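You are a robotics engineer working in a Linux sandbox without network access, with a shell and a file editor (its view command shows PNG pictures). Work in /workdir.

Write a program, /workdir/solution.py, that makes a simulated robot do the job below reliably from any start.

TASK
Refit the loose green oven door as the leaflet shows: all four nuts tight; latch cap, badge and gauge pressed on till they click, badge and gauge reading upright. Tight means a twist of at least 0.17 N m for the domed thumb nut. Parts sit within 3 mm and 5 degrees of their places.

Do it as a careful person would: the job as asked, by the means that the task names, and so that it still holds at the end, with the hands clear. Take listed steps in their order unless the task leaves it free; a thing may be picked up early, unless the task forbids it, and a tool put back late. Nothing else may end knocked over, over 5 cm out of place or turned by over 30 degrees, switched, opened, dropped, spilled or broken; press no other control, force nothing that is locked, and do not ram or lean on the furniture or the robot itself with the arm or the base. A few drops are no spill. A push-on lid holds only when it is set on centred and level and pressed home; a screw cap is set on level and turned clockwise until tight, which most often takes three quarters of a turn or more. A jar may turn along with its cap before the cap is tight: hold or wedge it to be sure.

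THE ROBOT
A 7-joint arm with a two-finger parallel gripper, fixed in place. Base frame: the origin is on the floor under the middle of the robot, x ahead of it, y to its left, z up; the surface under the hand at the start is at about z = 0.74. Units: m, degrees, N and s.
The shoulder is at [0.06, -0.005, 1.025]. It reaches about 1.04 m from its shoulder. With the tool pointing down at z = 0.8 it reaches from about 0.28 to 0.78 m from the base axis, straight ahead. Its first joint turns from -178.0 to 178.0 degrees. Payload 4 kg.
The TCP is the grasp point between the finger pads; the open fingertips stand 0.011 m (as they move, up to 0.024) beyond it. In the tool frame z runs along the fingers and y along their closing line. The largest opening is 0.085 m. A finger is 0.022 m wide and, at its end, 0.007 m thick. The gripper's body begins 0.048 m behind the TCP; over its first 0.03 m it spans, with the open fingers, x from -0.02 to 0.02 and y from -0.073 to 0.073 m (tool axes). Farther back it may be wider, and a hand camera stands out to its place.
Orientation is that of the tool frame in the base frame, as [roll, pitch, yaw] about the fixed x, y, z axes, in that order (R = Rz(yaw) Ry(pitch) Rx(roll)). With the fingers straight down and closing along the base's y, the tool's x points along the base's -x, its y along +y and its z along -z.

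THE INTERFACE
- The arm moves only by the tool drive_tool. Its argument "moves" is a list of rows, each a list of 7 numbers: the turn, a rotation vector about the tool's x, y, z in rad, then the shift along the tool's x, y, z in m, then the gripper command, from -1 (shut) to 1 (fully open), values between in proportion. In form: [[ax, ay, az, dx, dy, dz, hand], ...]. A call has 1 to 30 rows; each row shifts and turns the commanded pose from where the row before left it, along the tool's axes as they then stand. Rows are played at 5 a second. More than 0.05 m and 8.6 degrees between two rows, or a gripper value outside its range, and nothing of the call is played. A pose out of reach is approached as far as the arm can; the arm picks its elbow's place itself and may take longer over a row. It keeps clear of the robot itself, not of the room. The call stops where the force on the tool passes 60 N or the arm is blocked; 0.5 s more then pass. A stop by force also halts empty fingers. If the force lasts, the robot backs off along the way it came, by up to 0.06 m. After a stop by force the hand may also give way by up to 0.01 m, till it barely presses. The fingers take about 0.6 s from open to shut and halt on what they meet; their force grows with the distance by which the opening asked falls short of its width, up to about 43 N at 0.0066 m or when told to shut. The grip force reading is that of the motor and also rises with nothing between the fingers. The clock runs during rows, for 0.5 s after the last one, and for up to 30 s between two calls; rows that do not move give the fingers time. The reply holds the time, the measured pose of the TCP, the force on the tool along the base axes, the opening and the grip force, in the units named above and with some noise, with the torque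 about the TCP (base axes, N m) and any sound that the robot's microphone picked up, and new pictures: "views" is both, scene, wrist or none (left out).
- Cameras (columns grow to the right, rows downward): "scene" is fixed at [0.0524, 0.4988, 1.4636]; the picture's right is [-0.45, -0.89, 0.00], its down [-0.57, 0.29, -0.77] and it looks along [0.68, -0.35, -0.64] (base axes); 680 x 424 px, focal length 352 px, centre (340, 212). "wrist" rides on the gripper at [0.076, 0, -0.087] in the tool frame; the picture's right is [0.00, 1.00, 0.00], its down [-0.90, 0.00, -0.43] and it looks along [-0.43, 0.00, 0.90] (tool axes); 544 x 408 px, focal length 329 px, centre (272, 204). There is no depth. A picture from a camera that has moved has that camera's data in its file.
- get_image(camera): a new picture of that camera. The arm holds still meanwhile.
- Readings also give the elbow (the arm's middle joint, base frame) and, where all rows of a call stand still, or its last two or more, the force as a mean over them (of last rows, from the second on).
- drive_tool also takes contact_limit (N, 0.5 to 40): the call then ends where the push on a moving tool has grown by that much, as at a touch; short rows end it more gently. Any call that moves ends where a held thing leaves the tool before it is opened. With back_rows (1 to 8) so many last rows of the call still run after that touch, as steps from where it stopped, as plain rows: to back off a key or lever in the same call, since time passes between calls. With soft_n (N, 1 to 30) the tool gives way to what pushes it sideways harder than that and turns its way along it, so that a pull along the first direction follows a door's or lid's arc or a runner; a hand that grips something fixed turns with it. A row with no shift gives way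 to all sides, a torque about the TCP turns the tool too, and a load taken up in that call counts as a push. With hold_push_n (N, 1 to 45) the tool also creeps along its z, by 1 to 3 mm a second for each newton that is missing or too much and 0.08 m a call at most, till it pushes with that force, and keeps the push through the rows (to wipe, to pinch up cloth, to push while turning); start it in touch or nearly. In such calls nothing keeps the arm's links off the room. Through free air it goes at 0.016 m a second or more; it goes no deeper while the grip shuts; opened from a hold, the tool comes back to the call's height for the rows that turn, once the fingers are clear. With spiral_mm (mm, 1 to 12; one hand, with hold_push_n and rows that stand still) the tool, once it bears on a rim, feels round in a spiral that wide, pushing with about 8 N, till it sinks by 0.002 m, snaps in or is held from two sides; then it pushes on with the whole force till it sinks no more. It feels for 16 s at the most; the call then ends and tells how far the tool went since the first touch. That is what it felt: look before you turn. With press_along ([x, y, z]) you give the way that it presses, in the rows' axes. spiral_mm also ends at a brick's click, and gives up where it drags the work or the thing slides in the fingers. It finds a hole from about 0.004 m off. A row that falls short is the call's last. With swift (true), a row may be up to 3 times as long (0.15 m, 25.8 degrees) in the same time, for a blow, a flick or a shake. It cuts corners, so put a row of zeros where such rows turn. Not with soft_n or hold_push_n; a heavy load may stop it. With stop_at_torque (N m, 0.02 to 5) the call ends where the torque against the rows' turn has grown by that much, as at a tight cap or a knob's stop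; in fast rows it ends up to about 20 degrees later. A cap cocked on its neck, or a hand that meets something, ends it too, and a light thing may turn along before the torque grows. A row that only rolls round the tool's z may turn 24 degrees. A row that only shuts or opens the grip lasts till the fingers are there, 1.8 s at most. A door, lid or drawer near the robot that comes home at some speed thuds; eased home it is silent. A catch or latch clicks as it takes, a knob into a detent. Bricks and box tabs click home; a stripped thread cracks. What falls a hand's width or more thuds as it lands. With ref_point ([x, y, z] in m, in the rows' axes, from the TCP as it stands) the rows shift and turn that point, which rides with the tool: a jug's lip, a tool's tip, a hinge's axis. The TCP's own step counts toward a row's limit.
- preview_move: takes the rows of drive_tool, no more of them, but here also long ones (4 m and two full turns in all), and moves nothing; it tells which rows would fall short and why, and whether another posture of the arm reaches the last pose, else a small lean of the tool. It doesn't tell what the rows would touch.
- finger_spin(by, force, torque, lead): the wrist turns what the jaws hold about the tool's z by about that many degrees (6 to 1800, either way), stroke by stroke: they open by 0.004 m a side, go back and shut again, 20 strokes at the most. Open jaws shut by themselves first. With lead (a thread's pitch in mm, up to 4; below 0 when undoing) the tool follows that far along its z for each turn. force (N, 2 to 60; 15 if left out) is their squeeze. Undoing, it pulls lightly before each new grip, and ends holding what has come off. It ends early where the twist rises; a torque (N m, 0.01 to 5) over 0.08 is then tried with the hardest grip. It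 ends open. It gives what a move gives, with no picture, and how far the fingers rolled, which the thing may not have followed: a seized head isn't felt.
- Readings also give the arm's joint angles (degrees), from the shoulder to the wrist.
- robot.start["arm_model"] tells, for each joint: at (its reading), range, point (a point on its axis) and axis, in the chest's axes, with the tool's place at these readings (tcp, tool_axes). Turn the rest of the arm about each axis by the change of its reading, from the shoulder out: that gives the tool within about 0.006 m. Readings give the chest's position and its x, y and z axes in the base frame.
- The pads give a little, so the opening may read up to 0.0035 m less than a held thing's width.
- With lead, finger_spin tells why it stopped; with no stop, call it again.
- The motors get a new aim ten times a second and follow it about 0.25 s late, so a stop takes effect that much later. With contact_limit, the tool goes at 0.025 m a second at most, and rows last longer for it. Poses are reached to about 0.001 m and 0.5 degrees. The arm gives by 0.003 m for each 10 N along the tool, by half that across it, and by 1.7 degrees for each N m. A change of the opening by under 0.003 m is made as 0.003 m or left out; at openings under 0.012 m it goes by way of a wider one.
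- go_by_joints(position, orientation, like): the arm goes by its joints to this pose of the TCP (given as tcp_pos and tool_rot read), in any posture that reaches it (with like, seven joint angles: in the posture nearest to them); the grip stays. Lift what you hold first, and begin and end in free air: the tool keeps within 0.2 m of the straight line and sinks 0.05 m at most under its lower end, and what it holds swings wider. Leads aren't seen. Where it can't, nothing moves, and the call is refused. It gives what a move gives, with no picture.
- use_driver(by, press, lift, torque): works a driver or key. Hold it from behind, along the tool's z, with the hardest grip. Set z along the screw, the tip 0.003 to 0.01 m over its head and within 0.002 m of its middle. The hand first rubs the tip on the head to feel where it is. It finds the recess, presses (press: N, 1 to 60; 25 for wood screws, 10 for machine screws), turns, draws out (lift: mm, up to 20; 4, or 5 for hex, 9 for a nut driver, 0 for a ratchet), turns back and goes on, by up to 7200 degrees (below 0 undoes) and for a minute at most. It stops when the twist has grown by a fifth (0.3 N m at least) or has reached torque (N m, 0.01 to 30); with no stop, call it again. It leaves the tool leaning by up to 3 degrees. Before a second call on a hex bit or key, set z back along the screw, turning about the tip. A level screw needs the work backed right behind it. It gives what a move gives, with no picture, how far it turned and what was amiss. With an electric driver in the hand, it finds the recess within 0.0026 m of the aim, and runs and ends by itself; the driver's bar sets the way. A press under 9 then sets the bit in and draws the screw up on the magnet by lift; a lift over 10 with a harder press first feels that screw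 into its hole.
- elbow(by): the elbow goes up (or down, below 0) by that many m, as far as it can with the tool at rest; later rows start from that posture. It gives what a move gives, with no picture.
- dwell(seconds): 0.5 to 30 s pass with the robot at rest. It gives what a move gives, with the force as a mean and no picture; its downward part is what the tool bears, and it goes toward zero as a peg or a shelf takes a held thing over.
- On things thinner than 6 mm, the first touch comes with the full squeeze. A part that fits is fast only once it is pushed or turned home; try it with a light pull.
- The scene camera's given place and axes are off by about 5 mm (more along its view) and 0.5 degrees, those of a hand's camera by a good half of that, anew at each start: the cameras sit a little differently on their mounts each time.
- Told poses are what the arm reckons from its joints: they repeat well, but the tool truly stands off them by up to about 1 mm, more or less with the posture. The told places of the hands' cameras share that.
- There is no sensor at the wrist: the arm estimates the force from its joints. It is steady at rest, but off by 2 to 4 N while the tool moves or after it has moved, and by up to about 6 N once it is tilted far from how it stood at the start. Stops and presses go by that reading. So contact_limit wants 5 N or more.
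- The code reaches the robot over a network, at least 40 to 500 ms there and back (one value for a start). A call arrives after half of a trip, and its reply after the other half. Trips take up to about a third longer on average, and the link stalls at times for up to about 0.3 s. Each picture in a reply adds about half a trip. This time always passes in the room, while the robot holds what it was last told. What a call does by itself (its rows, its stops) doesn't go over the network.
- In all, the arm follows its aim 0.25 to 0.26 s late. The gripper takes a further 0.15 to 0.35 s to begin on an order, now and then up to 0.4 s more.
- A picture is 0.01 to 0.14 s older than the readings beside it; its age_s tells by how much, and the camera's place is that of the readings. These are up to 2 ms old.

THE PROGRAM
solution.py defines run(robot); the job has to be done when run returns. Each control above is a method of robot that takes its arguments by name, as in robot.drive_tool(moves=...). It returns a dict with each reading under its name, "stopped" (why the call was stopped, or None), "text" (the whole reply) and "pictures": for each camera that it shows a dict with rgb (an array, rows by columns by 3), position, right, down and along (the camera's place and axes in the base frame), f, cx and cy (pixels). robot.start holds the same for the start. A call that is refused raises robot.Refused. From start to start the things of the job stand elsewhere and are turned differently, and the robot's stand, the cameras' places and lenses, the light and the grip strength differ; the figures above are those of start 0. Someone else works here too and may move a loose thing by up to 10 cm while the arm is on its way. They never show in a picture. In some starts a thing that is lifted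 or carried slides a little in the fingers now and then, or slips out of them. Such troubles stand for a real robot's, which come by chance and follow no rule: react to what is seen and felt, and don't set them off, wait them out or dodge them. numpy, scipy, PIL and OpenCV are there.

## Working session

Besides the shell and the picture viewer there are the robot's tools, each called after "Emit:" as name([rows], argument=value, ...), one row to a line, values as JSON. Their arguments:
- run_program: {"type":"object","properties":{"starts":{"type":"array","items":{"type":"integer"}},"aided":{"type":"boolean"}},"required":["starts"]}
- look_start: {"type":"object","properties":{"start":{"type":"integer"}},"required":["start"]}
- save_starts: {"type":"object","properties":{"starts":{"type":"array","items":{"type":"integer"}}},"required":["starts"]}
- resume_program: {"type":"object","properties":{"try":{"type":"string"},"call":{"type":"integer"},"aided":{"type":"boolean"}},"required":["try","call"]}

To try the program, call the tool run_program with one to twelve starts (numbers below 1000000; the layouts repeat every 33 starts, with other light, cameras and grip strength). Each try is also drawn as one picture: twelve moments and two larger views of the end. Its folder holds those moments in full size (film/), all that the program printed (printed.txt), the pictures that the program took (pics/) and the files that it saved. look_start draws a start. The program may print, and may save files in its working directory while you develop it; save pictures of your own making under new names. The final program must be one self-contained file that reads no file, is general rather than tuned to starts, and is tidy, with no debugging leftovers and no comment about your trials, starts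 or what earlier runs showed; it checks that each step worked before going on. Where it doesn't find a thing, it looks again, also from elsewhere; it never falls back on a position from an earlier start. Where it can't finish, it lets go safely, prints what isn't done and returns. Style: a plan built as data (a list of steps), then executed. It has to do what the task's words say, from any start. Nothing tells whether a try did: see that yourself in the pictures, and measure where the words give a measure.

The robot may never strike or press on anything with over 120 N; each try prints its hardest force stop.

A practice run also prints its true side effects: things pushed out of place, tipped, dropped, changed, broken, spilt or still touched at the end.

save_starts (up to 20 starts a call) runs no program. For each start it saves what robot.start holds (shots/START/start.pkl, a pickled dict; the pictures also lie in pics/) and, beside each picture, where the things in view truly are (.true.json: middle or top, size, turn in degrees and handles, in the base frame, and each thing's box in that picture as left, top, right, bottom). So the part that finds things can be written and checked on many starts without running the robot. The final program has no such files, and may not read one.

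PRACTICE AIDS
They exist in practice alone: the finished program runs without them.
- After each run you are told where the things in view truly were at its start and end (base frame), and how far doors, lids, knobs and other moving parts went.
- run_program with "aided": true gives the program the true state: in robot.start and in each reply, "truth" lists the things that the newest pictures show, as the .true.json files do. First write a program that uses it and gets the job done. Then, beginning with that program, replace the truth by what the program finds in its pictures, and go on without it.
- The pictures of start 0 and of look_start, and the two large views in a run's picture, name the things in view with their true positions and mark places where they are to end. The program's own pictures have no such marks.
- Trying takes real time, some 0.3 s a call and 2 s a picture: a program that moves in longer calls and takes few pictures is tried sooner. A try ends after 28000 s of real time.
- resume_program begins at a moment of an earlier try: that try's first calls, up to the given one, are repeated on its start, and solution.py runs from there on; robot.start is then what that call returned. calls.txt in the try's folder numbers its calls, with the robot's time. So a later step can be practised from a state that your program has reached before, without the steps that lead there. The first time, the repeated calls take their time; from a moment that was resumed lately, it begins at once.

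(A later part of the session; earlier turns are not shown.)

```bash
cd /workdir/dev; cat src/e_finding.py src/f_grips.py
```

```text
# ---------------------------------------------------------------- finding things

def grid(frame, box, cell, height):
    u, v = np.meshgrid(np.arange(box[0], box[1], cell), np.arange(box[2], box[3], cell))
    return apply(frame, np.dstack([u, v, np.full(u.shape, height)]) * MM)


def within(frame, box, points):
    x, y, _ = np.moveaxis(apply(inv(frame), points), -1, 0) / MM
    return (box[0] < x) & (x < box[1]) & (box[2] < y) & (y < box[3])


def blur(image, sigma):
    return cv2.GaussianBlur(image, (0, 0), sigma)


def greenness(views, points):
    """How much greener than the light things round them the points of a level plane look (0 to 1)."""
    green, seen = np.zeros((2, *points.shape[:2]), np.float32)
    for view in views:
        rgb = blur(view.rgb, 1.0) + 8
        tint, light, pixels = np.log(rgb[..., 1] / rgb[..., 0]), rgb.mean(2), view.project(points)
        tint -= np.median(tint[light >= np.percentile(light, 75)])
        green += view.sample(np.clip((tint - 0.03) / 0.12, 0, 1), pixels) * view.sees(pixels)
        seen += view.sees(pixels)
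    return np.where(seen > 0, green / np.maximum(seen, 1), 0.3).astype(np.float32)


def spot_door(views, centre, reach, cell):
    """The door's rough pose near centre, by its colour, with its long edge facing the robot."""
    points = grid(pose((*centre[:2], TABLE)), (-reach, reach, -reach, reach), cell, DOOR_TOP - 6)
    green = greenness(views, points)
    x, y = np.meshgrid(*[np.arange(-(280 // cell), 280 // cell + 1) * cell] * 2)
    best = -1.0, None
    for yaw in np.arange(0, 180, 1.5):
        c, s = np.cos(np.radians(yaw)), np.sin(np.radians(yaw))
        outside = np.maximum(abs(x * c + y * s) - 195, abs(y * c - x * s) - 135)
        body = np.clip(0.5 - outside / cell, 0, 1)
        border = (1 - body) * (outside < 24)
        match = cv2.filter2D(green, -1, body / body.sum() - 0.6 * border / border.sum())
        if match.max() > best[0]:
            best = match.max(), pose((*points.reshape(-1, 3)[match.argmax(), :2], TABLE), yaw)
    match, door = best
    return door @ pose(yaw=0 if door[:3, 1] @ (door[:3, 3] - SHOULDER) > 0 else 180), match


def spot_leaflet(views, door):
    """The pose of the leaflet that leans behind the door."""
    fits = [fit(LEAFLET, door @ pose((u * MM, 0.165, 0)), views, [(12, 6), (6, 3), (3, 1.2)], LYING / 4)
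            for u in range(-100, 101, 20)]
    return max(fits, key=lambda found: found[1])[0]


def flattened(views, points, fine, coarse):
    """Each view's local contrast on a level plane, and its weight there."""
    contrast, weights = np.zeros((2, len(views), *points.shape[:2]), np.float32)
    for i, view in enumerate(views):
        pixels, ray = view.project(points), view.pose[:3, 3] - points
        seen = cv2.erode(view.sees(pixels).astype(np.float32), None)
        light = np.log(view.sample(view.rgb, pixels).mean(2) + 10) * seen
        contrast[i] = blur(light, fine) / (blur(seen, fine) + 1e-6) - blur(light, coarse) / (blur(seen, coarse) + 1e-6)
        weights[i] = seen * (ray[..., 2] / norm(ray, axis=2)) ** 3
    return contrast, weights


def relief(views, points):
    """Local contrast on a level plane, averaged over the views."""
    contrast, weights = flattened(views, points, 0.4, 12)
    return (contrast.clip(-0.3, 0.3) * weights ** 2).sum(0) / ((weights ** 2).sum(0) + 0.02)


def parallax(views, points):
    """How much the views disagree about a level plane: they do where a thing stands on it."""
    contrast, weights = flattened(views, points, 1.3, 5)
    contrast, total = contrast.clip(-0.2, 0.2), weights.sum(0) + 1e-6
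    mean = (contrast * weights).sum(0) / total
    spread = ((contrast - mean) ** 2 * weights).sum(0) / (total - (weights ** 2).sum(0) / total + 1e-3)
    return np.sqrt(blur(spread, 2) / (0.15 * blur(mean ** 2, 2) + 4e-4)).clip(0, 2.5) / 2.5


def likeness(kind, ground):
    """What relief and a cue show of a kind with its shadow on a ground that bright, and the window for them."""
    half = int(max(kind.length, kind.width) / 2) + 18
    light, body = np.zeros((2, 8 * half + 4, 8 * half + 4), np.float32)
    for area, tone in kind.look:
        for image, value in ((light, tone - ground), (body, 1.0)):
            cv2.fillConvexPoly(image, ((area[:, :2] + half) * 4 + 1.5).round().astype(np.int32), value)
    gap = cv2.distanceTransform((body == 0).astype(np.uint8), cv2.DIST_L2, 5) / 4
    light -= 0.33 * np.exp(-gap / 6) * (gap > 0)
    light, gap = (cv2.resize(image, None, fx=0.25, fy=0.25, interpolation=cv2.INTER_AREA) for image in (light, gap))
    light = blur(light, 1.0) - cv2.GaussianBlur(light, (0, 0), 12, borderType=cv2.BORDER_CONSTANT)
    return light.clip(-0.3, 0.3), 0.7 * (1 - gap / 7).clip(0, 1), ((15 - gap) / 4).clip(0, 1)


def correlation(image, pattern, window):
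    window = window / window.sum()
    pattern = pattern - (pattern * window).sum()
    shared, mean, square = (cv2.filter2D(part, -1, kernel, borderType=cv2.BORDER_REPLICATE)
                            for part, kernel in ((image, pattern * window), (image, window), (image ** 2, window)))
    own = (pattern ** 2 * window).sum()
    return shared / np.sqrt(own * (np.maximum(square - mean ** 2, 0) + 0.1 * own))


def candidates(kind, maps, allowed, frame, box, ground):
    """The poses within the box at which the maps (relief and a cue) look most like the kind, and how much."""
    cell, images = 1 + int(kind.length // 50), likeness(kind, ground)
    maps, half = [blur(image, 0.5 * cell)[::cell, ::cell] for image in maps], len(images[0]) // 2
    images, scores = [blur(image, 0.5 * cell) for image in images], []
    yaws = np.arange(0, 360, 15 / cell) if kind.length else [0.0]
    for yaw in yaws:
        back = pose((half, half, 0), -yaw) @ np.diag([cell, cell, 1, 1]) @ pose((-(half // cell), -(half // cell), 0))
        light, body, window = (cv2.warpAffine(image, back[:2, [0, 1, 3]], (2 * (half // cell) + 1,) * 2,
                                              flags=cv2.INTER_LINEAR | cv2.WARP_INVERSE_MAP) for image in images)
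        share = 0.6 if ground else kind.cue
        scores.append((1 - share) * correlation(maps[0], light, window).clip(0.25, 1)
                      + share * correlation(maps[1], body, window))
    best, turn, found = np.where(allowed[::cell, ::cell], np.max(scores, 0), -1.0), np.argmax(scores, 0), []
    while len(found) < (5 if kind.length else 10) and best.max() > 0.2:
        row, column = np.unravel_index(best.argmax(), best.shape)
        where = np.array([box[0] + column * cell, box[2] + row * cell, 0]) * MM
        found.append((frame @ pose(where, yaws[turn[row, column]]), float(best.max())))
        cv2.circle(best, (int(column), int(row)), int(max(14, kind.length / 4) / cell), -1.0, -1)
    return found


def ink(kind):
    """The print on the gauge or the badge, at four cells a mm."""
    image = np.zeros((161, 161) if kind is GAUGE else (65, 353), np.uint8)

    def cell(x, y):
        return round(4 * x) + image.shape[1] // 2, round(4 * y) + image.shape[0] // 2

    def write(text, edges, bottom, top):
        for letter, left, right in zip(text, edges, edges[1:]):
            glyph = cv2.putText(np.zeros((90, 90), np.uint8), letter, (12, 70), cv2.FONT_HERSHEY_TRIPLEX, 2, 255, 6)
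            x, y, w, h = cv2.boundingRect(glyph)
            (x0, y0), (x1, y1) = cell(left + 0.3, bottom), cell(right - 0.3, top)
            image[y0:y1, x0:x1] = cv2.resize(glyph[y:y + h, x:x + w][::-1], (x1 - x0, y1 - y0),
                                             interpolation=cv2.INTER_AREA)

    if kind is BADGE:
        write('CAPSTOWELL', (-40.3, -32.3, -23.7, -16.5, -10.2, -2.5, 5.8, 17, 24.8, 32.6, 40.3), -4, 4)
    else:
        write('OVEN', (-8, -3.8, -0.1, 3.3, 7.3), -13.3, -9.5)
        for i, angle in enumerate(np.radians(np.arange(202.5, -23, -22.5))):
            way = np.array([np.cos(angle), np.sin(angle)])
            cv2.line(image, cell(*way * (15 if i % 2 else 12.7)), cell(*way * 18), 200, 2, cv2.LINE_AA)
        cv2.line(image, cell(0, -2.2), cell(-17, -6.7), 255, 3, cv2.LINE_AA)
        cv2.circle(image, cell(0, -2.2), 9, 255, -1, cv2.LINE_AA)
        cv2.fillConvexPoly(image, np.array([cell(-3.2, 7.2), cell(3, 7.2), cell(0, 11.5)]), 220, cv2.LINE_AA)
    return image.astype(np.float32) / 255


def read_print(kind, T, view):
    """Turns the gauge's or the badge's pose so that its print is upright; also tells how well that shows."""
    pattern = ink(kind)
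    pattern = blur(pattern, 8) - blur(pattern, 2)
    (rows, columns), level = np.array(pattern.shape) // 2, 17 if kind is GAUGE else 9.7
    y, x = np.mgrid[-rows:rows + 1, -columns:columns + 1]
    face = np.hypot(x, y) < 75 if kind is GAUGE else abs(y) < 26
    box = np.array([-columns - 6, columns + 6.5, -rows - 6, rows + 6.5]) / 4
    light = np.log(view.rgb[..., 1] + 10)

    def match(yaw):
        pixels = view.project(grid(T @ pose(yaw=yaw), box, 0.25, level))
        flat = view.sample(light, pixels)
        flat = (flat - blur(flat, 8)) * view.sees(pixels)
        shared, square = (cv2.matchTemplate(a, b.astype(np.float32), cv2.TM_CCORR)
                          for a, b in ((flat, pattern * face), (flat ** 2, face)))
        return float((shared / np.sqrt((square.clip(0) + 1e-3) * (pattern[face] ** 2).sum())).max())

    yaw = max(range(0, 360, 4 if kind is GAUGE else 180), key=match)
    if kind is GAUGE:
        yaw = max(yaw + np.arange(-3, 3.1, 0.5), key=match)
    return T @ pose(yaw=yaw), match(yaw)


@dataclass(eq=False)
class Part:
    kind: Kind
    pose: np.ndarray
    score: float = 0.0
    tumbled: bool = False       # it may lie otherwise than its kind says

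    @property
    def on_door(self):
        return self.pose[2, 3] > TABLE + 10 * MM

    def spine(self):
        half = max(self.kind.length - self.kind.width, 0) / 2 * MM
        return apply(self.pose, np.linspace((-half, 0, 0), (half, 0, 0), 15))

    def lies_like(self, other):
        return self.kind is other.kind and (not self.kind.length or abs(heading(inv(self.pose) @ other.pose)) < 45)

    def overlaps(self, other):
        gaps = norm((self.spine()[:, None] - other.spine())[..., :2], axis=2)
        return gaps.min() < (self.kind.width + other.kind.width) * 0.4 * MM


def outline(kind, T):
    """The kind's shape as it shows at that pose: nothing is darker than the door."""
    if T[2, 3] < TABLE + 10 * MM:
        return kind.shape
    return [Lump(piece.points / MM, piece.weight) if isinstance(piece, Lump) and piece.dark else piece
            for piece in kind.shape]


def sightings(kinds, views, frame, box, allowed, blockers):
    """Parts of these kinds that may lie within the box on the frame's level, the table's or the door's."""
    on_door, found = frame[2, 3] > TABLE + 10 * MM, []
    reliefs = {level: relief(views, grid(frame, box, 1.0, level)) for level in {kind.level for kind in kinds}}
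    standing, green = parallax(views, grid(frame, box, 1.0, 0)), greenness(views, grid(frame, box, 1.0, 8))
    for kind in kinds:
        cue = (standing, green, 1 - green, standing)[2 * on_door + (kind.upright is STRAP)]
        for T, likely in candidates(kind, (reliefs[kind.level], cue), allowed, frame, box, DOOR_TONE * on_door):
            near = [view for view in views if view.sees(view.project(T[None, :3, 3]))[0]]
            fitted, match = max((fit(outline(kind, T), T @ pose(yaw=yaw), near, ROUGH, blockers=blockers)
                                 for yaw in ((0, 180) if kind.length else (0,))), key=lambda one: one[1])
            found.append(Part(kind, T if kind is NUT else fitted, likely + match))
    return found


# ---------------------------------------------------------------- grips

@dataclass
class Hold:
    """A place to take a part by (mm)."""
    x: float                    # along the part
    width: float
    low: float                  # the fingertips over the part's underside
    cost: float = 0.0
    round: bool = False
    fits: bool = True           # good for fitting the part, not only for moving it
    turn: tuple = None          # of a fallen part, in degrees about its axes, from which it comes to rest upright
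    becomes: Kind = None        # or comes to rest this way, to be turned once more


HOLDS = {
    STRAP: [Hold(-4, 22.4, 2), Hold(-16, 22.4, 2, 4), Hold(8, 22.4, 2, 4), Hold(24, 22.4, 2, 4, fits=False),
            Hold(-30, 22.4, 2, 15, fits=False)],
    LATCH: [Hold(38, 13.5, 1.5), Hold(28, 13.5, 1.5, 4), Hold(-20, 13.5, 1.5, 6, fits=False),
            Hold(4.2, 15.4, 18, 6, round=True, fits=False)],
    HANDLE: [Hold(x, 19.2, 2, abs(x) / 3, fits=abs(x) < 20) for x in (0, -15, 15, -35, 35)],
    BADGE: [Hold(x, 28, 2, abs(x) / 2, fits=abs(x) < 20) for x in (0, -8, 8, -28, 28)],
    NUT: [Hold(0, 24.2, 2, round=True)],
    BUSH: [Hold(0, 21.4, 1.5, round=True)],
    CAP: [Hold(0, 22, 2.5, round=True)],
    PILLAR: [Hold(0, 19.4, 8, round=True)],
    GAUGE: [Hold(0, 44, 7, round=True)],
    LID: [],
    STRAP_ON_LEFT: [Hold(x, 11.3, 17, abs(x) / 4, turn=(50, 0, 0)) for x in (5, -15, 25)],
    STRAP_ON_RIGHT: [Hold(x, 11.3, 17, abs(x) / 4, turn=(-50, 0, 0)) for x in (5, -15, 25)],
    HANDLE_ON_EDGE: [Hold(x, 10.5, 10, abs(x) / 4, turn=(roll, 0, 0)) for x in (0, -25, 25) for roll in (-50, 50)],
    BADGE_ON_EDGE: [Hold(x, 9.7, 18, abs(x) / 4, turn=(-50, 0, 0)) for x in (0, -20, 20)],
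    BADGE_INVERTED: [Hold(36 * end, 28, 1.5, turn=(0, -105 * end, 0)) for end in (1, -1)],
    PILLAR_ON_SIDE: [Hold(3 * end, 19.4, 1.5, turn=(0, -85 * end, 0)) for end in (1, -1)],
    BUSH_ON_SIDE: [Hold(3 * end, 21.4, 1.5, turn=(0, -75 * end, 0)) for end in (1, -1)],
    NUT_ON_SIDE: [Hold(-1, 24.2, 2, turn=(0, -80, 0))],
    CAP_ON_SIDE: [Hold(0, 22, 2, turn=(0, -80, 0))],
    NUT_INVERTED: [Hold(0, 24.2, 7, round=True, turn=(0, pitch, 0), becomes=NUT_ON_SIDE) for pitch in (-90, 90)],
    CAP_INVERTED: [Hold(0, 22, 5, round=True, turn=(0, pitch, 0), becomes=CAP_ON_SIDE) for pitch in (-90, 90)]}
KINDS = list(HOLDS)

# Places where the shut fingertips can bear on a long part to slide it.
TOPS = {kind: [Hold(x, 0, top, abs(x) / 10, round=True, fits=False) for x in xs] for kind, top, xs in (
    (STRAP, 11.3, (-36, -4, 28)), (LATCH, 8, (-45, -25, 30)), (HANDLE, 10.5, (-30, 0, 30)), (BADGE, 9.7, (-30, 0, 30)))}

# What stands about (mm): the leaflet in its own frame; the model kitchen's walls and units and the room's wall.
LEAFLET_FOOT = (-216, 216, -6, 260)
LEAFLET_SHEET = np.vstack([lattice((-213, 213), (v, v), (2 * v + 8,) * 2, 14) for v in range(-4, 135, 5)]) * MM
NEIGHBOURS = [(406, 560, 132, 151, 204), (436, 560, 88, 104, 140), (441, 560, 73, 160, 27), (474, 540, -180, -35, 76),
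              (-480, 480, 372, 372, 430)]
DOOR_FACE = lattice((-DOOR_HALF[0], DOOR_HALF[0]), (-DOOR_HALF[1], DOOR_HALF[1]), (DOOR_TOP, DOOR_TOP), 4.5) * MM
SURROUNDINGS = np.vstack([lattice(box[:2], box[2:4], (5, box[4]), 19) for box in NEIGHBOURS]) * MM


def hand_boxes(width, opening):
    """Boxes (mm: x from, x to, half of y, z from, z to) round the fingers, the hand, its camera and the wrist."""
    y, tip = opening / 2 / MM, finger_tip(width) / MM
    return np.array([(-11, 11, y + 7.5, tip - 38, tip), (-11, 11, y + 14.4, tip - 40, tip - 6),
                     (-13, 13, y + 20, tip - 50, tip - 34), (-20, 20, y + 28, -70, tip - 42),
                     (-38, 38, max(y + 31, 62), -100, -62), (0, 95, 48, -120, -72), (-50, 50, 50, -360, -95)])


def lowest(tool, width):
    """The height of the hand's lowest corner as it lets go of a part that wide, less a margin behind the fingers."""
    boxes, (x, y, z, height) = hand_boxes(width, width + RELEASE) * MM, tool[2]
    corners = (boxes[:, :2] * x).min(1) - boxes[:, 2] * abs(y) + (boxes[:, 3:] * z).min(1)
    return height + min(corners[:4].min(), corners[4:].min() - 14 * MM)


def clearance(tool, width, opening, points, load=()):
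    """The least distance (mm) from the points to the hand and to a load's box."""
    boxes = np.vstack([hand_boxes(width, opening), *load])
    x, y, z = apply(inv(tool), points[norm(points[:, :2] - tool[:2, 3], axis=1) < 0.27]).T[..., None] / MM
    beyond = np.array([np.maximum(boxes[:, 0] - x, x - boxes[:, 1]), abs(y) - boxes[:, 2],
                       np.maximum(boxes[:, 3] - z, z - boxes[:, 4])])
    return (norm(beyond.clip(0), axis=0) + beyond.max(0).clip(None, 0)).min(initial=100.0)


@dataclass
class Grip:
    tool: np.ndarray
    opening: float
    hold: Hold
    fits: bool                  # the part can go from this grip straight onto its seat
    swing: float = 0.0          # a first shut, then this turn and a second shut, bring a domed part to the middle
    laid: np.ndarray = None     # how the tool stands when a fallen part has been turned
    room: float = 0.0           # mm between the hand and the nearest obstacle
    hover: float = 0.04         # the height over the grip at which the open hand is clear of everything

    @property
    def ajar(self):
        return (self.hold.width + 11) * MM

    def squared(self, part):
        """The part's pose once the fingers have shut on it."""
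        level = pose(self.tool[:3, 3], tilt_and_yaw(self.tool)[1])
        spot = inv(level) @ part.pose @ pose((self.hold.x * MM, 0, 0))
        yaw = heading(spot) if self.hold.round else 180 * round(heading(spot) / 180)
        return level @ pose(spot[:3, 3] * (1, 0, 1), yaw) @ pose((-self.hold.x * MM, 0, 0))


def grips(part, holds, seat):
    """All the grips on a lying part that are in reach, each with its cost."""
    stances = [(lean, 0) for lean in (0, *range(-45 if part.kind.fallen else -35, -5, 5), *range(10, 46, 5))]
    stances += [] if part.kind.length else [(0, -6), (0, 6)]
    for hold in holds:
        turns = [(yaw, 0) for yaw in range(0, 360, 15)] if hold.round else [
            (heading(part.pose) + end + skew, skew) for end in (0, 180) for skew in range(-20, 21, 10)]
        for (yaw, skew), (lean, aside), higher in itertools.product(turns, stances, (0, 3)):
            tilt, laid = np.radians(lean), None
            low = hold.low + higher + (11 - 9 * abs(np.sin(2 * tilt))) * abs(np.sin(tilt))
            tool = (downward(apply(part.pose, (hold.x * MM, 0, low * MM)), yaw, lean)
                    @ pose(((aside + 9 * np.sin(2 * tilt)) * MM, 0, -finger_tip(hold.width * MM))))
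            if not reachable(tool):
                continue
            fits = hold.fits and not (lean or aside or skew or higher or hold.turn)
            cost = hold.cost + abs(lean) / 2 + abs(aside) + abs(skew) + 3 * higher + strain(tool)
            if hold.turn:
                axes = pose(yaw=yaw if hold.round else heading(part.pose) + skew)
                turn = axes @ screw(turn=np.radians(hold.turn)) @ inv(axes)
                fall = (underside(part.kind.shape, turn @ part.pose) - lowest(turn @ tool, hold.width * MM)) / MM
                laid = turn @ tool if fall < 12 else None
                cost += 90 if laid is None else 2 * max(fall, 0) + 15 * norm(tilt_and_yaw(laid)[0]) ** 2
            if fits and part.kind.turns_matter:
                seated = seat @ inv(part.pose) @ tool
                fits, cost = reachable(seated), cost + min(strain(seated), 30)
            span = (hold.width + 22 * abs(np.sin(np.radians(skew)))) / np.cos(np.radians(skew))
            if fits and part.kind.domed:
                fits, swing = False, 90 * np.sign(winding(tool) or 1)
                yield cost, Grip(tool, (span + 20) * MM, hold, True, swing)
            for margin, extra in ((18, 0), (11, 8), (6, 20)):
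                yield cost + extra + 30 * (not fits), Grip(tool, min((span + margin) * MM, OPEN), hold, fits, laid=laid)


def plan_grip(part, holds, seat, obstacles, failed):
    """The best grip on a lying part: upright and square if it can be, clear of obstacles, unlike those that failed."""
    obstacles = obstacles[(norm(obstacles[:, :2] - part.pose[:2, 3], axis=1) < 0.25)
                          & (obstacles[:, 2] > part.pose[2, 3] + 3 * MM)]
    tall, least, best = obstacles[obstacles[:, 2] > TABLE + 0.1], np.inf, None
    for cost, grip in sorted(grips(part, holds, seat), key=lambda option: option[0]):
        if cost >= least:
            break
        width = grip.hold.width * MM
        room = min(clearance(grip.tool @ pose(yaw=yaw), width, grip.ajar if yaw else grip.opening, obstacles)
                   for yaw in set(np.linspace(0, grip.swing, 7)))
        if room > -6 and grip.tool[2, 2] > -0.99:
            room = min(room, *[clearance(raised(grip.tool, up * MM), width, grip.opening, obstacles)
                               for up in (12, 24, 36, 50)])
        if room <= -6:
            continue
        overhead = min(clearance(within_reach(raised(grip.tool, up)), OPEN, OPEN, tall) for up in (0, 0.04, 0.1))
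        cost += max(14 - room, 0) + 15 * max(2.5 - room, 0) + 3 * max(15 - overhead, 0)
        cost += 40 * sum(close(grip.tool, tool, 10, 17) for tool in failed)
        if overhead > 2 and cost < least:
            least, best, grip.room = cost, grip, room
    while best and best.hover < 0.1 and clearance(raised(best.tool, best.hover), OPEN, OPEN, obstacles) < 6:
        best.hover += 0.015
    return best


def plan_slide(part, obstacles, free):
    """The shift that takes a lying part into the open and within easy reach."""
    height = obstacles[:, 2] - part.pose[2, 3]
    tree, spine = cKDTree(obstacles[(3 * MM < height) & (height < 60 * MM), :2]), part.spine()

    def worth(shift):
        gaps = [tree.query((spine + shift * t)[:, :2])[0].min() / MM - part.kind.width / 2 for t in np.linspace(0, 1, 13)]
        radius = norm((part.pose[:3, 3] + shift - SHOULDER)[:2]) / MM
        barred = min(gaps) < min(gaps[0] - 1, 9) or not free(spine + shift).all()
        return min(gaps[-1], 35) - max(radius - 700, 360 - radius, 0) / 2 - norm(shift) / MM / 20 - 1000 * barred

    return max(np.vstack([circle(r * MM, 0, n=24) for r in (20, 40, 70, 100, 130)]), key=worth)
```

```bash
cd /workdir/dev; sed -n 1,300p src/g_job.py
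```

```text
# ---------------------------------------------------------------- the plan

@dataclass(eq=False)
class Step:
    what: str
    kind: Kind
    seat: tuple                 # of the part's underside, in mm along, up and over the door
    rise: float                 # mm over its seat at which the part meets its pins
    rest: float                 # mm over its seat under which it is on them
    finish: str = 'set'         # 'set', 'screw' or 'press'


PLAN = [
    Step('upper hinge strap', STRAP, (154.3, 75, 34), 20, 4.5),
    Step('lower hinge strap', STRAP, (154.3, -75, 34), 20, 4.5),
    Step('nut on the upper strap', NUT, (135, 75, 45), 9, 7.5, 'screw'),
    Step('nut on the lower strap', NUT, (135, -75, 45), 9, 7.5, 'screw'),
    Step('latch bush', BUSH, (-95, -60, 34), 24, 5),
    Step('latch bar', LATCH, (-147.2, -60, 42), 16, 5),
    Step('latch cap', CAP, (-95, -60, 50), 8, 4, 'press'),
    Step('outer pillar', PILLAR, (-172, 25, 34), 46, 5),
    Step('inner pillar', PILLAR, (-72, 25, 34), 46, 5),
    Step('handle bar', HANDLE, (-120.8, 25, 60), 20, 5),
    Step('outer nut on the handle', NUT, (-172, 25, 71), 9, 7.5, 'screw'),
    Step('inner nut on the handle', NUT, (-72, 25, 71), 9, 7.5, 'screw'),
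    Step('heat gauge', GAUGE, (25, 70, 34), 5, 3, 'press'),
    Step('name badge', BADGE, (25, -85, 34), 5.5, 3.5, 'press')]

# Where the hand's camera looks (mm along and up the door), how it is turned and leant, and from how far.
TOUR = [(0, -90, 0, 18, 400), (-300, 170, 45, 18, 340), (-320, 30, 80, 18, 350), (-270, -110, 110, 18, 340),
        (-100, -40, 110, 15, 240), (-60, -110, 40, 15, 250), (70, 20, -30, 15, 240), (100, -100, -110, 15, 240),
        (270, -110, -110, 18, 340), (320, 30, -80, 18, 350), (300, 170, -45, 18, 340)]
WORKPLACE = (-480, 480, -235, 350)
TIGHT = 0.25                    # N m
THREAD = 1200                   # degrees that a nut takes at the least before it can be tight
ATTEMPTS, SURVEYS = 8, 5        # for each step
GIVE = 0.3 * MM                 # of the arm along the tool, for each newton
CLOSE = [(14, 7), (8, 4), (5, 2.2), (4, 1.4), (3, 1.0)]
SHOWS = 0.27                    # the match from which a part counts as seen


# ---------------------------------------------------------------- the job

class Job:
    def __init__(self, robot):
        self.robot, self.arm = robot, Arm(robot)
        self.mount, self.twists = np.eye(4), itertools.cycle((1.0, 0.88, 0.76))
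        self.door = self.bench = self.leaflet = None        # the bench is where the door lay at first
        self.loose, self.doubted, self.fitted, self.bad_grips = [], [], [], []
        self.held = self.grip = self.in_hand = self.lost_at = None
        self.tumbled = set()                                # kinds that may lie fallen over, or on the door
        self.screwed, self.surveys = {step: 0.0 for step in PLAN}, 0

    # ---- what is where

    def seat_of(self, step, door=None):
        return (self.door if door is None else door) @ pose(np.array(step.seat) * MM)

    def parts(self):
        return self.loose + [Part(step.kind, self.seat_of(step)) for step in self.fitted]

    def low_obstacles(self, but):
        return np.vstack([apply(self.door, DOOR_FACE), skin(DOOR[1:], self.door),
                          *[skin(part.kind.shape, part.pose) for part in self.parts() if part is not but]])

    def tall_obstacles(self):
        if self.leaflet is None:
            return np.zeros((0, 3))
        return np.vstack([apply(self.leaflet, LEAFLET_SHEET), apply(self.bench, SURROUNDINGS)])

    def obstacles(self, but):
        return np.vstack([self.low_obstacles(but), self.tall_obstacles()])

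    def blockers(self, T, reach=0.12):
        """The shapes and poses of the other parts near that pose."""
        return [(part.kind.shape, part.pose) for part in self.parts()
                if part is not self.held and MM < norm(part.pose[:3, 3] - T[:3, 3]) < reach]

    def over_door(self, points):
        return within(self.door, np.repeat(DOOR_HALF, 2) * (-1, 1, -1, 1), points)

    def over_table(self, points):
        return ~np.any([self.over_door(points), within(self.leaflet, LEAFLET_FOOT, points),
                        ~within(self.bench, WORKPLACE, points),
                        *[within(self.bench, np.add(box[:4], (-8, 8, -8, 8)), points) for box in NEIGHBOURS]], axis=0)

    def vacant(self, frame, box):
        """The mm cells of the box, on the table's level or the door's, where a part may lie unknown."""
        floor, taken = grid(frame, box, 1.0, 0), [(part.spine(), part.kind.width + 16) for part in self.parts()]
        if frame[2, 3] < TABLE + 10 * MM:
            free = self.over_table(floor).astype(np.uint8)
        else:
            free = self.over_door(floor).astype(np.uint8)
            taken += [(apply(self.door, [piece.points.mean(0)]), 24) for piece in DOOR[1:]]
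        for spine, width in taken:
            ends = (apply(inv(frame), spine[[0, -1]])[:, :2] / MM - box[::2]).round().astype(int).tolist()
            cv2.line(free, *ends, 0, int(width))
        return free

    def doubts(self, part):
        """How often such a part was looked or reached for there in vain; as one lying otherwise counts half."""
        return sum(((other.kind is part.kind) + (other.kind.upright is part.kind.upright)) / 2
                   for other in self.doubted if part.overlaps(other))

    # ---- getting about

    def way_to(self, goal, level):
        """Poses that lead to goal, with the TCP no lower than level between its ends, clear of what stands tall."""
        arm, tall, load, best = self.arm, self.tall_obstacles(), [], (-np.inf, None)
        if self.held:
            points = skin(self.held.kind.shape, self.in_hand) / MM
            load = [(points[:, 0].min(), points[:, 0].max(), abs(points[:, 1]).max(), -10, points[:, 2].max() + 12)]

        def room(poses):
            return min(clearance(T, arm.opening, max(arm.opening, arm.width), tall, load) for T in poses)

        enough = min(room([arm.aim, goal]) - 2, 25)
        for up, front in itertools.product((0, 0.05, 0.1), (0.4, 0.1, 0.02)):
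            ends = [raised(T, max(level + up - T[2, 3], 0)) for T in (arm.aim, goal)]
            drawn = [pose(-self.bench[:3, 1] * max(apply(inv(self.bench), T[:3, 3])[1] - front, 0)) @ T for T in ends]
            way = [within_reach(T) for T in (ends[0], *drawn, ends[1])] + [goal]
            best = max(best, (room(arm.route(way, 0.025)), way), key=lambda option: option[0])
            if best[0] >= enough:
                break
        return best[1]

    def way_with_part(self, goal):
        """As way_to, but only as high as the held part and the hand need to clear what lies under their way."""
        points, level, ends = self.low_obstacles(self.held), TABLE, (self.arm.aim, goal)
        hang = max(T[2, 3] - min(underside(self.held.kind.shape, T @ self.in_hand), lowest(T, self.arm.width))
                   for T in ends)
        reach = 0.7 * self.held.kind.length + 45 + 100 * max(norm(tilt_and_yaw(T)[0]) for T in ends)
        for _ in range(3):
            way = self.way_to(goal, level + 14 * MM + hang)
            track = np.vstack([np.linspace(a[:2, 3], b[:2, 3], 25) for a, b in zip([self.arm.aim] + way, way)])
            level = points[cKDTree(track).query(points[:, :2])[0] < reach * MM, 2].max(initial=level)
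        return way

    def travel(self, goal, level=None, **options):
        """Goes to goal no lower than level or, with none given, carries the held part there."""
        self.arm.straighten()
        if not self.held:
            self.arm.lift_elbow()
        self.arm.go(*(self.way_with_part(goal) if level is None else self.way_to(goal, level)), **options)

    def look(self, goal, level=None):
        self.travel(goal, level, rest=1, views='wrist')
        return View(self.arm.reply['pictures']['wrist'], self.mount, self.arm.at, self.arm.width)

    # ---- finding the door and the parts

    def find_door(self):
        """A first guess from the fixed camera; the arm moves aside if it is in the way."""
        picture = self.robot.start['pictures']['scene']
        for aside in (50, -50, 0):
            self.bench, match = spot_door([View(picture)], (0.35, 0.05), 850, 8)
            if match > 0.55:
                self.arm.unwind(bearing(downward(self.bench[:3, 3], 0)))
                return
            self.arm.unwind(aside)
            picture = self.robot.get_image(camera='scene')['pictures']['scene']
        raise Trouble('the door is not to be seen')

    def tour(self):
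        """Looks the workplace over and fixes the door; the first time also the camera's mount and the leaflet."""
        arm = self.arm
        for _ in range(3):
            arm.opening, views, twist = arm.opening if self.held else OPEN, [], next(self.twists)
            for u, v, yaw, lean, distance in TOUR:
                target = apply(self.bench, (u * MM, v * MM, 0.02))
                goal = vantage(target, heading(self.bench) + 90 + yaw * twist, lean, distance * MM)
                views.append(self.look(goal, TABLE if views else TABLE + 0.2))
            door, mount, match = calibrate(views, spot_door(views, self.bench[:3, 3], 400, 4)[0])
            if match > 0.25:
                if self.door is None:
                    self.bench, self.mount, self.leaflet = door, mount, spot_leaflet(views, door)
                self.door = door
                return views
        raise Trouble('the door does not show clearly')

    def find(self, wanted, views, box, strict):
        """Adds the likeliest place in the box for each wanted kind to the loose parts; faint kinds come last."""
        for faint in (False, True):
            kinds = [kind for kind in KINDS if kind.upright in wanted and (kind.upright in (NUT, LID)) == faint]
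            tumbled, found = [kind for kind in kinds if kind.upright in self.tumbled], []
            for level, these in ((0, [kind for kind in kinds if kind in tumbled or not kind.fallen]), (DOOR_TOP, tumbled)):
                frame = raised(self.bench, level * MM)
                if these:
                    found += sightings(these, views, frame, box, self.vacant(frame, box), [(DOOR[:1], self.door)])
            for part in sorted(found, key=lambda part: 0.2 * self.doubts(part) + 0.1 * part.kind.fallen - part.score):
                least = {NUT: 0.5, LID: 0.85}.get(part.kind, 0.58 if part.kind in tumbled else 0.7)
                least += strict * (0.17 + 0.2 * self.doubts(part))
                if part.kind.upright in wanted and part.score > least and not any(map(part.overlaps, self.loose)):
                    part.tumbled = part.kind in tumbled
                    self.loose.append(part)
                    wanted.remove(part.kind.upright)

    def survey(self):
        """Finds the parts that are still to be fitted."""
        views, wanted = self.tour(), [step.kind for step in PLAN if step not in self.fitted]
        self.loose = [part for part in self.loose if part.on_door]
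        for part in self.loose:
            if part.kind.upright in wanted:
                wanted.remove(part.kind.upright)
        self.find([*wanted, LID, LID], views, WORKPLACE, strict=False)

    def search_near(self, kind, place):
        """Looks from three sides for a part that has left that place."""
        u, v, _ = apply(inv(self.bench), place) / MM
        target = apply(self.bench, np.array([np.clip(u, -400, 340), np.clip(v, -170, 190), 10]) * MM)
        facing = bearing(downward(target, 0))
        self.arm.opening = OPEN
        views = [self.look(vantage(target, facing + yaw, 14, 0.33), TABLE + 0.2) for yaw in (-60, 0, 60)]
        box = tuple(np.clip(np.round([u - 190, u + 190, v - 190, v + 190]),
                            np.repeat(WORKPLACE[::2], 2), np.repeat(WORKPLACE[1::2], 2)))
        self.find([kind], views, box, strict=True)

    def recognise(self, part, view):
        """Corrects a lying part's pose, and which way up it lies, by a close view; tells whether it shows there."""
        blockers, options = [(DOOR[:1], self.door), *self.blockers(part.pose)], []
        for kind in [kind for kind in KINDS if kind is part.kind or part.tumbled and kind.upright is part.kind.upright]:
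            step = 360 if not kind.length else 30 if not kind.upright.length else 180 if part.tumbled or kind is HANDLE else 360
            starts = [part.pose @ pose(yaw=yaw) for yaw in range(0, 360, step)]
            if kind.upright is NUT:
                starts += [part.pose @ pose(shift) for shift in circle(5 * MM, 0, n=5)]
            options += [Part(kind, *fit(outline(kind, T), T, [view], CLOSE, blockers=blockers)) for T in starts]
        best = max(options, key=lambda one: one.score * 0.9 ** (
            one.kind.fallen + 4 * self.doubts(one) + 1.3 * (part.tumbled and not one.lies_like(part))))
        part.kind, part.pose = best.kind, best.pose
        if part.kind in (GAUGE, BADGE):
            part.pose, _ = read_print(part.kind, part.pose, view)
        return best.score > SHOWS * (0.65 if part.kind.upright is NUT else 1) * 0.8 ** min(self.doubts(part), 2)

    # ---- taking a part and putting it down

    def take(self, step):
        """Finds a part for the step and gets it into a grip from which it can be fitted."""
        for _ in range(14):
            if self.lost_at is not None:
                place, self.lost_at = self.lost_at, None
                self.search_near(step.kind, place)
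            parts = [part for part in self.loose if part.kind.upright is step.kind]
            if not parts:
                if self.surveys == SURVEYS:
                    break
                if self.surveys:
                    self.tumbled.add(step.kind)
                self.surveys += 1
                self.survey()
                continue
            part = max(parts, key=lambda part: (part.tumbled, part.on_door, part.score - 0.2 * self.doubts(part)))
            grip = self.line_up(part, step)
            if not grip:
                self.doubted.append(part)
                self.lose(part, part.pose[:3, 3])
            elif not grip.hold.width:
                self.slide(part, grip)
            elif self.grasp(part, grip):
                if grip.fits:
                    return
                self.put_down()
        raise Trouble(f'no {step.kind.name} is to be had')

    def lose(self, part, place):
        self.loose.remove(part)
        self.lost_at = place

    def choose_grip(self, part, step):
        """A grip on the part or, where none suits a long part, a place to bear on it."""
        setting = self.seat_of(step), self.obstacles(part), self.bad_grips
        grip = plan_grip(part, HOLDS[part.kind], *setting)
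        if part.kind in TOPS and (not grip or grip.room < 1.5 or len(self.bad_grips) % 3 == 2):
            return plan_grip(part, TOPS[part.kind], *setting) or grip
        return grip

    def line_up(self, part, step):
        """Chooses a grip and brings the hand over it, with close looks; None where the part is not there."""
        self.arm.opening = OPEN
        for first in (True, False, False, False):
            grip, before = self.choose_grip(part, step), Part(part.kind, part.pose)
            if not grip:
                return None
            level = TABLE + 0.135 if first else grip.tool[2, 3] + 0.1
            if part.kind.domed and part.on_door:
                self.travel(within_reach(raised(grip.tool, grip.hover)), level)
                return grip
            if not self.recognise(part, self.look(within_reach(raised(grip.tool, 0.1 if first else grip.hover)), level)):
                return None
            turn = wrap(2 * heading(part.pose @ inv(before.pose))) / 2 * (not grip.hold.round)
            shift = part.pose[:3, 3] - before.pose[:3, 3]
            if not first and norm(shift) < 8 * MM and abs(turn) < 10 and (part.lies_like(before) or not part.tumbled):
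                grip.tool = pose(part.pose[:3, 3], turn) @ pose(-before.pose[:3, 3]) @ grip.tool
                return grip

    def slide(self, part, grip):
        """Bears lightly on the part with the shut fingertips and draws it into the open."""
        arm = self.arm
        shift = plan_slide(part, self.obstacles(part), self.over_door if part.on_door else self.over_table)
        self.bad_grips.append(grip.tool)
        arm.opening = 0
```

```bash
cd /workdir/dev; sed -n 301,600p src/g_job.py
```

```text
        arm.go(raised(grip.tool, 0.025), rest=4)
        arm.feel(raised(grip.tool, -5 * MM), 3 * MM, 5)
        bearing_on = pose((0, 0, min(grip.tool[2, 3] - 1.5 * MM - arm.at[2, 3], 0))) @ arm.at
        arm.note(arm.play(arm.route([bearing_on, within_reach(pose(shift) @ bearing_on)], 8 * MM)))
        arm.go(within_reach(raised(arm.aim, 0.04)), step=0.02, rest=1)
        part.pose = pose(shift) @ part.pose
        self.lose(part, part.pose[:3, 3])

    def grasp(self, part, grip):
        """Goes down round the part and shuts the fingers; tells whether they have it."""
        arm, over = self.arm, within_reach(raised(grip.tool, grip.hover))
        self.bad_grips.append(grip.tool)
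        arm.opening = grip.opening
        arm.go(over, rest=3)
        arm.play(arm.route([raised(grip.tool, 0.035), grip.tool], 6 * MM) + [grip.tool], contact_limit=10)
        if arm.at[2, 3] - grip.tool[2, 3] > 2.5 * MM:
            arm.go(over)
            self.suspect(part)
            if len(self.bad_grips) % 3 == 0:
                self.lose(part, part.pose[:3, 3])
            return False
        self.shut_on(part, grip)
        if grip.swing and self.holding():
            arm.set_fingers(grip.ajar)
            arm.go(grip.tool @ pose(yaw=grip.swing), rest=1)
            self.shut_on(part, grip)
        if not self.holding():
            self.suspect(part)
            self.doubted.append(part)
            self.lose(part, part.pose[:3, 3])
            self.let_go()
            return False
        self.bad_grips.clear()
        return True

    def suspect(self, part):
        """Notes that the part may lie otherwise than was thought."""
        part.tumbled = True
        self.tumbled.add(part.kind.upright)

    def shut_on(self, part, grip):
        grip.tool = self.arm.at
        part.pose = grip.squared(part)
        self.arm.set_fingers(0)
        self.held, self.grip, self.in_hand = part, grip, inv(self.arm.at) @ part.pose

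    def holding(self):
        return self.held is not None and abs(self.arm.width / MM - self.grip.hold.width) < 2.2

    def ease_off(self):
        arm, push = self.arm, self.arm.reply['force'][2] - 3
        if push > 2:
            arm.note(arm.play([raised(arm.aim, push * GIVE)] * 6))

    def let_go(self):
        """Takes the push off, opens the fingers a little and draws them back and up."""
        arm = self.arm
        self.ease_off()
        arm.set_fingers(min(arm.width + RELEASE, OPEN))
        self.held, back = None, arm.aim @ pose((0, 0, -0.02))
        arm.go(back, within_reach(raised(back, 0.02)), step=0.02, rest=1)

    def resting_places(self, part, obstacles):
        """Free spots for a part: on the door or, where it has to be looked at again, far from things on the table."""
        spots = apply(self.door, np.array([(u, v, DOOR_TOP) for u in (30, 60, 0) for v in (-18, -35)]) * MM)
        if not part.tumbled:
            return spots
        table = grid(self.bench, np.add(WORKPLACE, (90, -90, 70, -90)), 25, 0).reshape(-1, 3)
        table = table[self.over_table(table)]
        gap, radius = cKDTree(obstacles[:, :2]).query(table[:, :2])[0], norm((table - SHOULDER)[:, :2], axis=1)
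        worth = np.minimum(gap, 0.1) - np.maximum(abs(radius - 0.52) - 0.1, 0) - norm(table - self.arm.at[:3, 3], axis=1) / 20
        return np.vstack([table[np.argsort(-worth)[:24:2]], spots])

    def put_down(self):
        """Lays the held part where the hand can take it from straight above; a fallen one is turned up on the way."""
        arm, part, grip = self.arm, self.held, self.grip
        obstacles, stance = self.obstacles(part), grip.tool if grip.laid is None else grip.laid
        middle, points = (0, 0, part.kind.height / 2 * MM), skin(part.kind.shape, self.in_hand)
        foot = np.r_[apply(stance @ self.in_hand, middle)[:2],
                     min(underside(part.kind.shape, stance @ self.in_hand), lowest(stance, arm.width))]
        options = []
        for spot in self.resting_places(part, obstacles):
            near = obstacles[(obstacles[:, 2] > spot[2] + 3 * MM) & (norm(obstacles - spot, axis=1) < 0.45)]
            tree = cKDTree(near[near[:, 2] < TABLE + 0.1, :2])
            for yaw in range(0, 360, 20):
                tool = pose(spot, yaw) @ pose(-foot) @ stance
                if reachable(tool):
                    room = min(clearance(tool, arm.width, arm.width + RELEASE, near),
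                               tree.query(apply(tool, points)[:, :2])[0].min() / MM - 12)
                    cost = strain(tool) + max(22 - room, 0) + 15 * max(4 - room, 0) + 30 * (spot[2] > TABLE + 10 * MM)
                    options.append((cost, tool, spot[2]))
        if not options:
            raise Trouble('there is no place to lay the part down')
        _, tool, ground = min(options, key=lambda option: option[0])
        self.travel(raised(tool, 12 * MM))
        arm.feel(raised(tool, -1.5 * MM), 3 * MM, 6)
        T = arm.at @ self.in_hand
        yaw = heading(T @ screw(turn=(0, np.pi / 2, 0)) if grip.laid is not None and grip.hold.becomes else T)
        if grip.laid is not None:
            part.kind = grip.hold.becomes or part.kind.upright
        part.pose = pose((*apply(T, middle)[:2], ground), yaw)
        self.let_go()

    # ---- fitting a part

    def check_grip(self, view):
        """Measures where the part is in the fingers."""
        kind, T = self.held.kind, view.tool @ self.in_hand
        square = pose(yaw=0 if kind.length else tilt_and_yaw(view.tool)[1] - heading(T))
        fits = [fit(kind.shape, T @ square @ pose((slide * MM, 0, 0)), [view], CLOSE[1:],
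                    np.array([2, 200, 2000, FIXED, FIXED, 1])) for slide in (0, -5, 5, -10, 10)]
        found, match = max(fits, key=lambda one: one[1] - 5 * norm(one[0][:3, 3] - T[:3, 3]))
        if match > SHOWS:
            T = found @ inv(square)
        if kind is GAUGE:
            T, _ = read_print(kind, T, view)
        self.in_hand = inv(view.tool) @ T

    def sight_door(self, view):
        """The door's pose as the arm reckons it in this posture; None if it is not where it was."""
        blockers = self.blockers(view.tool, 0.3) + [(self.held.kind.shape, view.tool @ self.in_hand)]
        door, match = fit(DOOR, self.door, [view], CLOSE[2:], np.array([25, 25, FIXED, FIXED, FIXED, 8]), blockers)
        return door if match > 0.17 else None

    def seated_tool(self, step, door):
        """The upright tool pose that has the held part on its seat."""
        seat = self.seat_of(step, door)
        yaw = tilt_and_yaw(seat @ inv(self.in_hand))[1] if step.kind.turns_matter else bearing(downward(seat[:3, 3], 0))
        tool = downward((0, 0, 0), yaw)
        return pose(seat[:3, 3] - (tool @ self.in_hand)[:3, 3]) @ tool

    def set_on(self, step):
        """Brings the held part over its pins and down onto them."""
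        arm, hover, door, toured = self.arm, (step.rise + 9) * MM, self.door, False

        def gap():
            return (arm.at[2, 3] - tool[2, 3]) / MM

        for _ in range(3):
            view = self.look(raised(self.seated_tool(step, door), hover))
            if not self.holding():
                raise Trouble('the part has slipped')
            if not step.kind.domed:
                self.check_grip(view)
            door = self.sight_door(view)
            if door is None and not toured:
                self.tour()
                door, toured = self.door, True
                continue
            door = self.door if door is None else door
            tool = self.seated_tool(step, door)
            arm.go(raised(tool, hover - 4 * MM), rest=1)
            arm.sounds.clear()
            arm.feel(raised(tool, -2 * MM), 3 * MM, 6)
            if gap() > 1.5:
                arm.bear(10, 4)
            if gap() > step.rest:
                arm.bear(10, 3, spiral_mm=4)
            aside = norm(arm.at[:2, 3] - tool[:2, 3]) / MM
            if self.holding() and gap() < step.rest and aside < 6:
                self.loose.remove(self.held)
                self.fitted.append(step)
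                if step.kind is NUT and aside > 2:
                    self.let_go()
                return
            self.ease_off()
            arm.go(raised(arm.aim, hover - gap() * MM))
            if step.kind.domed:
                break
        raise Trouble('it does not go onto its pins')

    def screw_down(self, step):
        """Turns the nut until, at the end of its thread, the twist tells that it is tight."""
        arm, middle = self.arm, apply(self.seat_of(step), (0, 0, 7 * MM + finger_tip(NUT.width * MM)))
        if not self.held:
            tool = downward(middle, bearing(downward(middle, 0)))
            arm.opening = (NUT.width + 14) * MM
            self.travel(raised(tool, 0.03), tool[2, 3] + 0.04, rest=3)
            arm.feel(tool, 5 * MM, 8)
        self.held = None
        for _ in range(4):
            reply = arm.note(self.robot.finger_spin(by=1800, force=15, torque=TIGHT, lead=1.0))
            arm.opening, stopped = arm.width, reply['stopped'] or ''
            self.screwed[step] += abs(reply.get('fingers rolled', 0))
            if 'twist' in stopped and self.screwed[step] > THREAD:
                return
            if arm.width < (NUT.width - 5) * MM:
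                break
        if 'twist' not in stopped:
            self.unfit(step)
        raise Trouble('the nut does not run down and get tight')

    def press_home(self, step):
        """Pushes harder and harder till the part clicks: in the grip first, then with the shut fingertips."""
        arm = self.arm
        for push in (14, 22, 30):
            if self.held and 'snap' not in arm.sounds:
                arm.bear(push, 5)
        if 'snap' in arm.sounds:
            return
        if self.held:
            self.let_go()
        top = apply(self.seat_of(step), (0, 0, step.kind.height * MM + finger_tip(0)))
        tool = downward(top, tilt_and_yaw(arm.aim)[1])
        self.travel(raised(tool, 0.015), tool[2, 3] + 0.03)
        arm.set_fingers(0)
        arm.feel(raised(tool, -2 * MM), 3 * MM, 6)
        for push in (30, 38, 45):
            if 'snap' not in arm.sounds:
                arm.bear(push, 6)
        for _ in range(4):
            if 'snap' not in arm.sounds and arm.reply['force'][2] < 53:
                arm.note(arm.play([raised(arm.aim, -3 * GIVE)] * 3))
        if 'snap' not in arm.sounds:
            raise Trouble('it does not click')

    def inspect(self, step):
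        """Makes sure that the part shows on its seat, with its print upright."""
        seat, self.arm.opening = self.seat_of(step), OPEN
        for _ in range(2):
            view = self.look(within_reach(raised(self.arm.aim, 0.04)), TABLE)
            T, match = fit(step.kind.shape, seat, [view], CLOSE[1:], blockers=self.blockers(seat))
            if step.kind in (GAUGE, BADGE):
                T, _ = read_print(step.kind, T, view)
            off = inv(seat) @ T
            if match > 0.8 * SHOWS and norm(off[:3, 3]) < 3 * MM and abs(heading(off)) < 5:
                return
        if step.finish == 'set':
            self.unfit(step, T)
        raise Trouble('it does not show on its seat')

    def unfit(self, step, T=None):
        """Counts the step's part as loose again."""
        self.fitted.remove(step)
        self.screwed[step] = 0.0
        self.loose.append(Part(step.kind, self.seat_of(step) if T is None else T))

    def carry_out(self, step):
        self.surveys = 0
        for attempt in range(ATTEMPTS):
            try:
                if attempt:
                    self.free_hand()
                if step not in self.fitted:
                    self.take(step)
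                    self.set_on(step)
                if step.finish == 'screw':
                    self.screw_down(step)
                elif step.finish == 'press':
                    self.press_home(step)
                self.let_go()
                if not step.kind.domed:
                    self.inspect(step)
                return
            except (Trouble, self.robot.Refused) as trouble:
                print(f'{step.what}: {trouble}')
        raise Trouble(f'gave up on the {step.what}')

    def free_hand(self):
        """After a mishap: lays down what is still held, and draws the hand up."""
        if self.held in self.loose:
            self.suspect(self.held)
            if self.holding():
                return self.put_down()
            self.lose(self.held, (self.arm.at @ self.in_hand)[:3, 3])
        if self.held or self.arm.at[2, 3] < TABLE + 0.12:
            self.let_go()

    def withdraw(self):
        self.free_hand()
        self.arm.opening = OPEN
        self.arm.go(within_reach(raised(self.arm.aim, max(TABLE + 0.24 - self.arm.aim[2, 3], 0))))


def run(robot):
    job, todo = Job(robot), list(PLAN)
    try:
        job.find_door()
        job.survey()
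        while todo:
            job.carry_out(todo[0])
            todo.pop(0)
    except (Trouble, robot.Refused) as trouble:
        print('Stopped:', trouble)
    try:
        job.withdraw()
    except (Trouble, robot.Refused) as trouble:
        print('The hand could not be drawn clear:', trouble)
    print('Not done: ' + ', '.join(step.what for step in todo) if todo else 'The door is refitted.')
```

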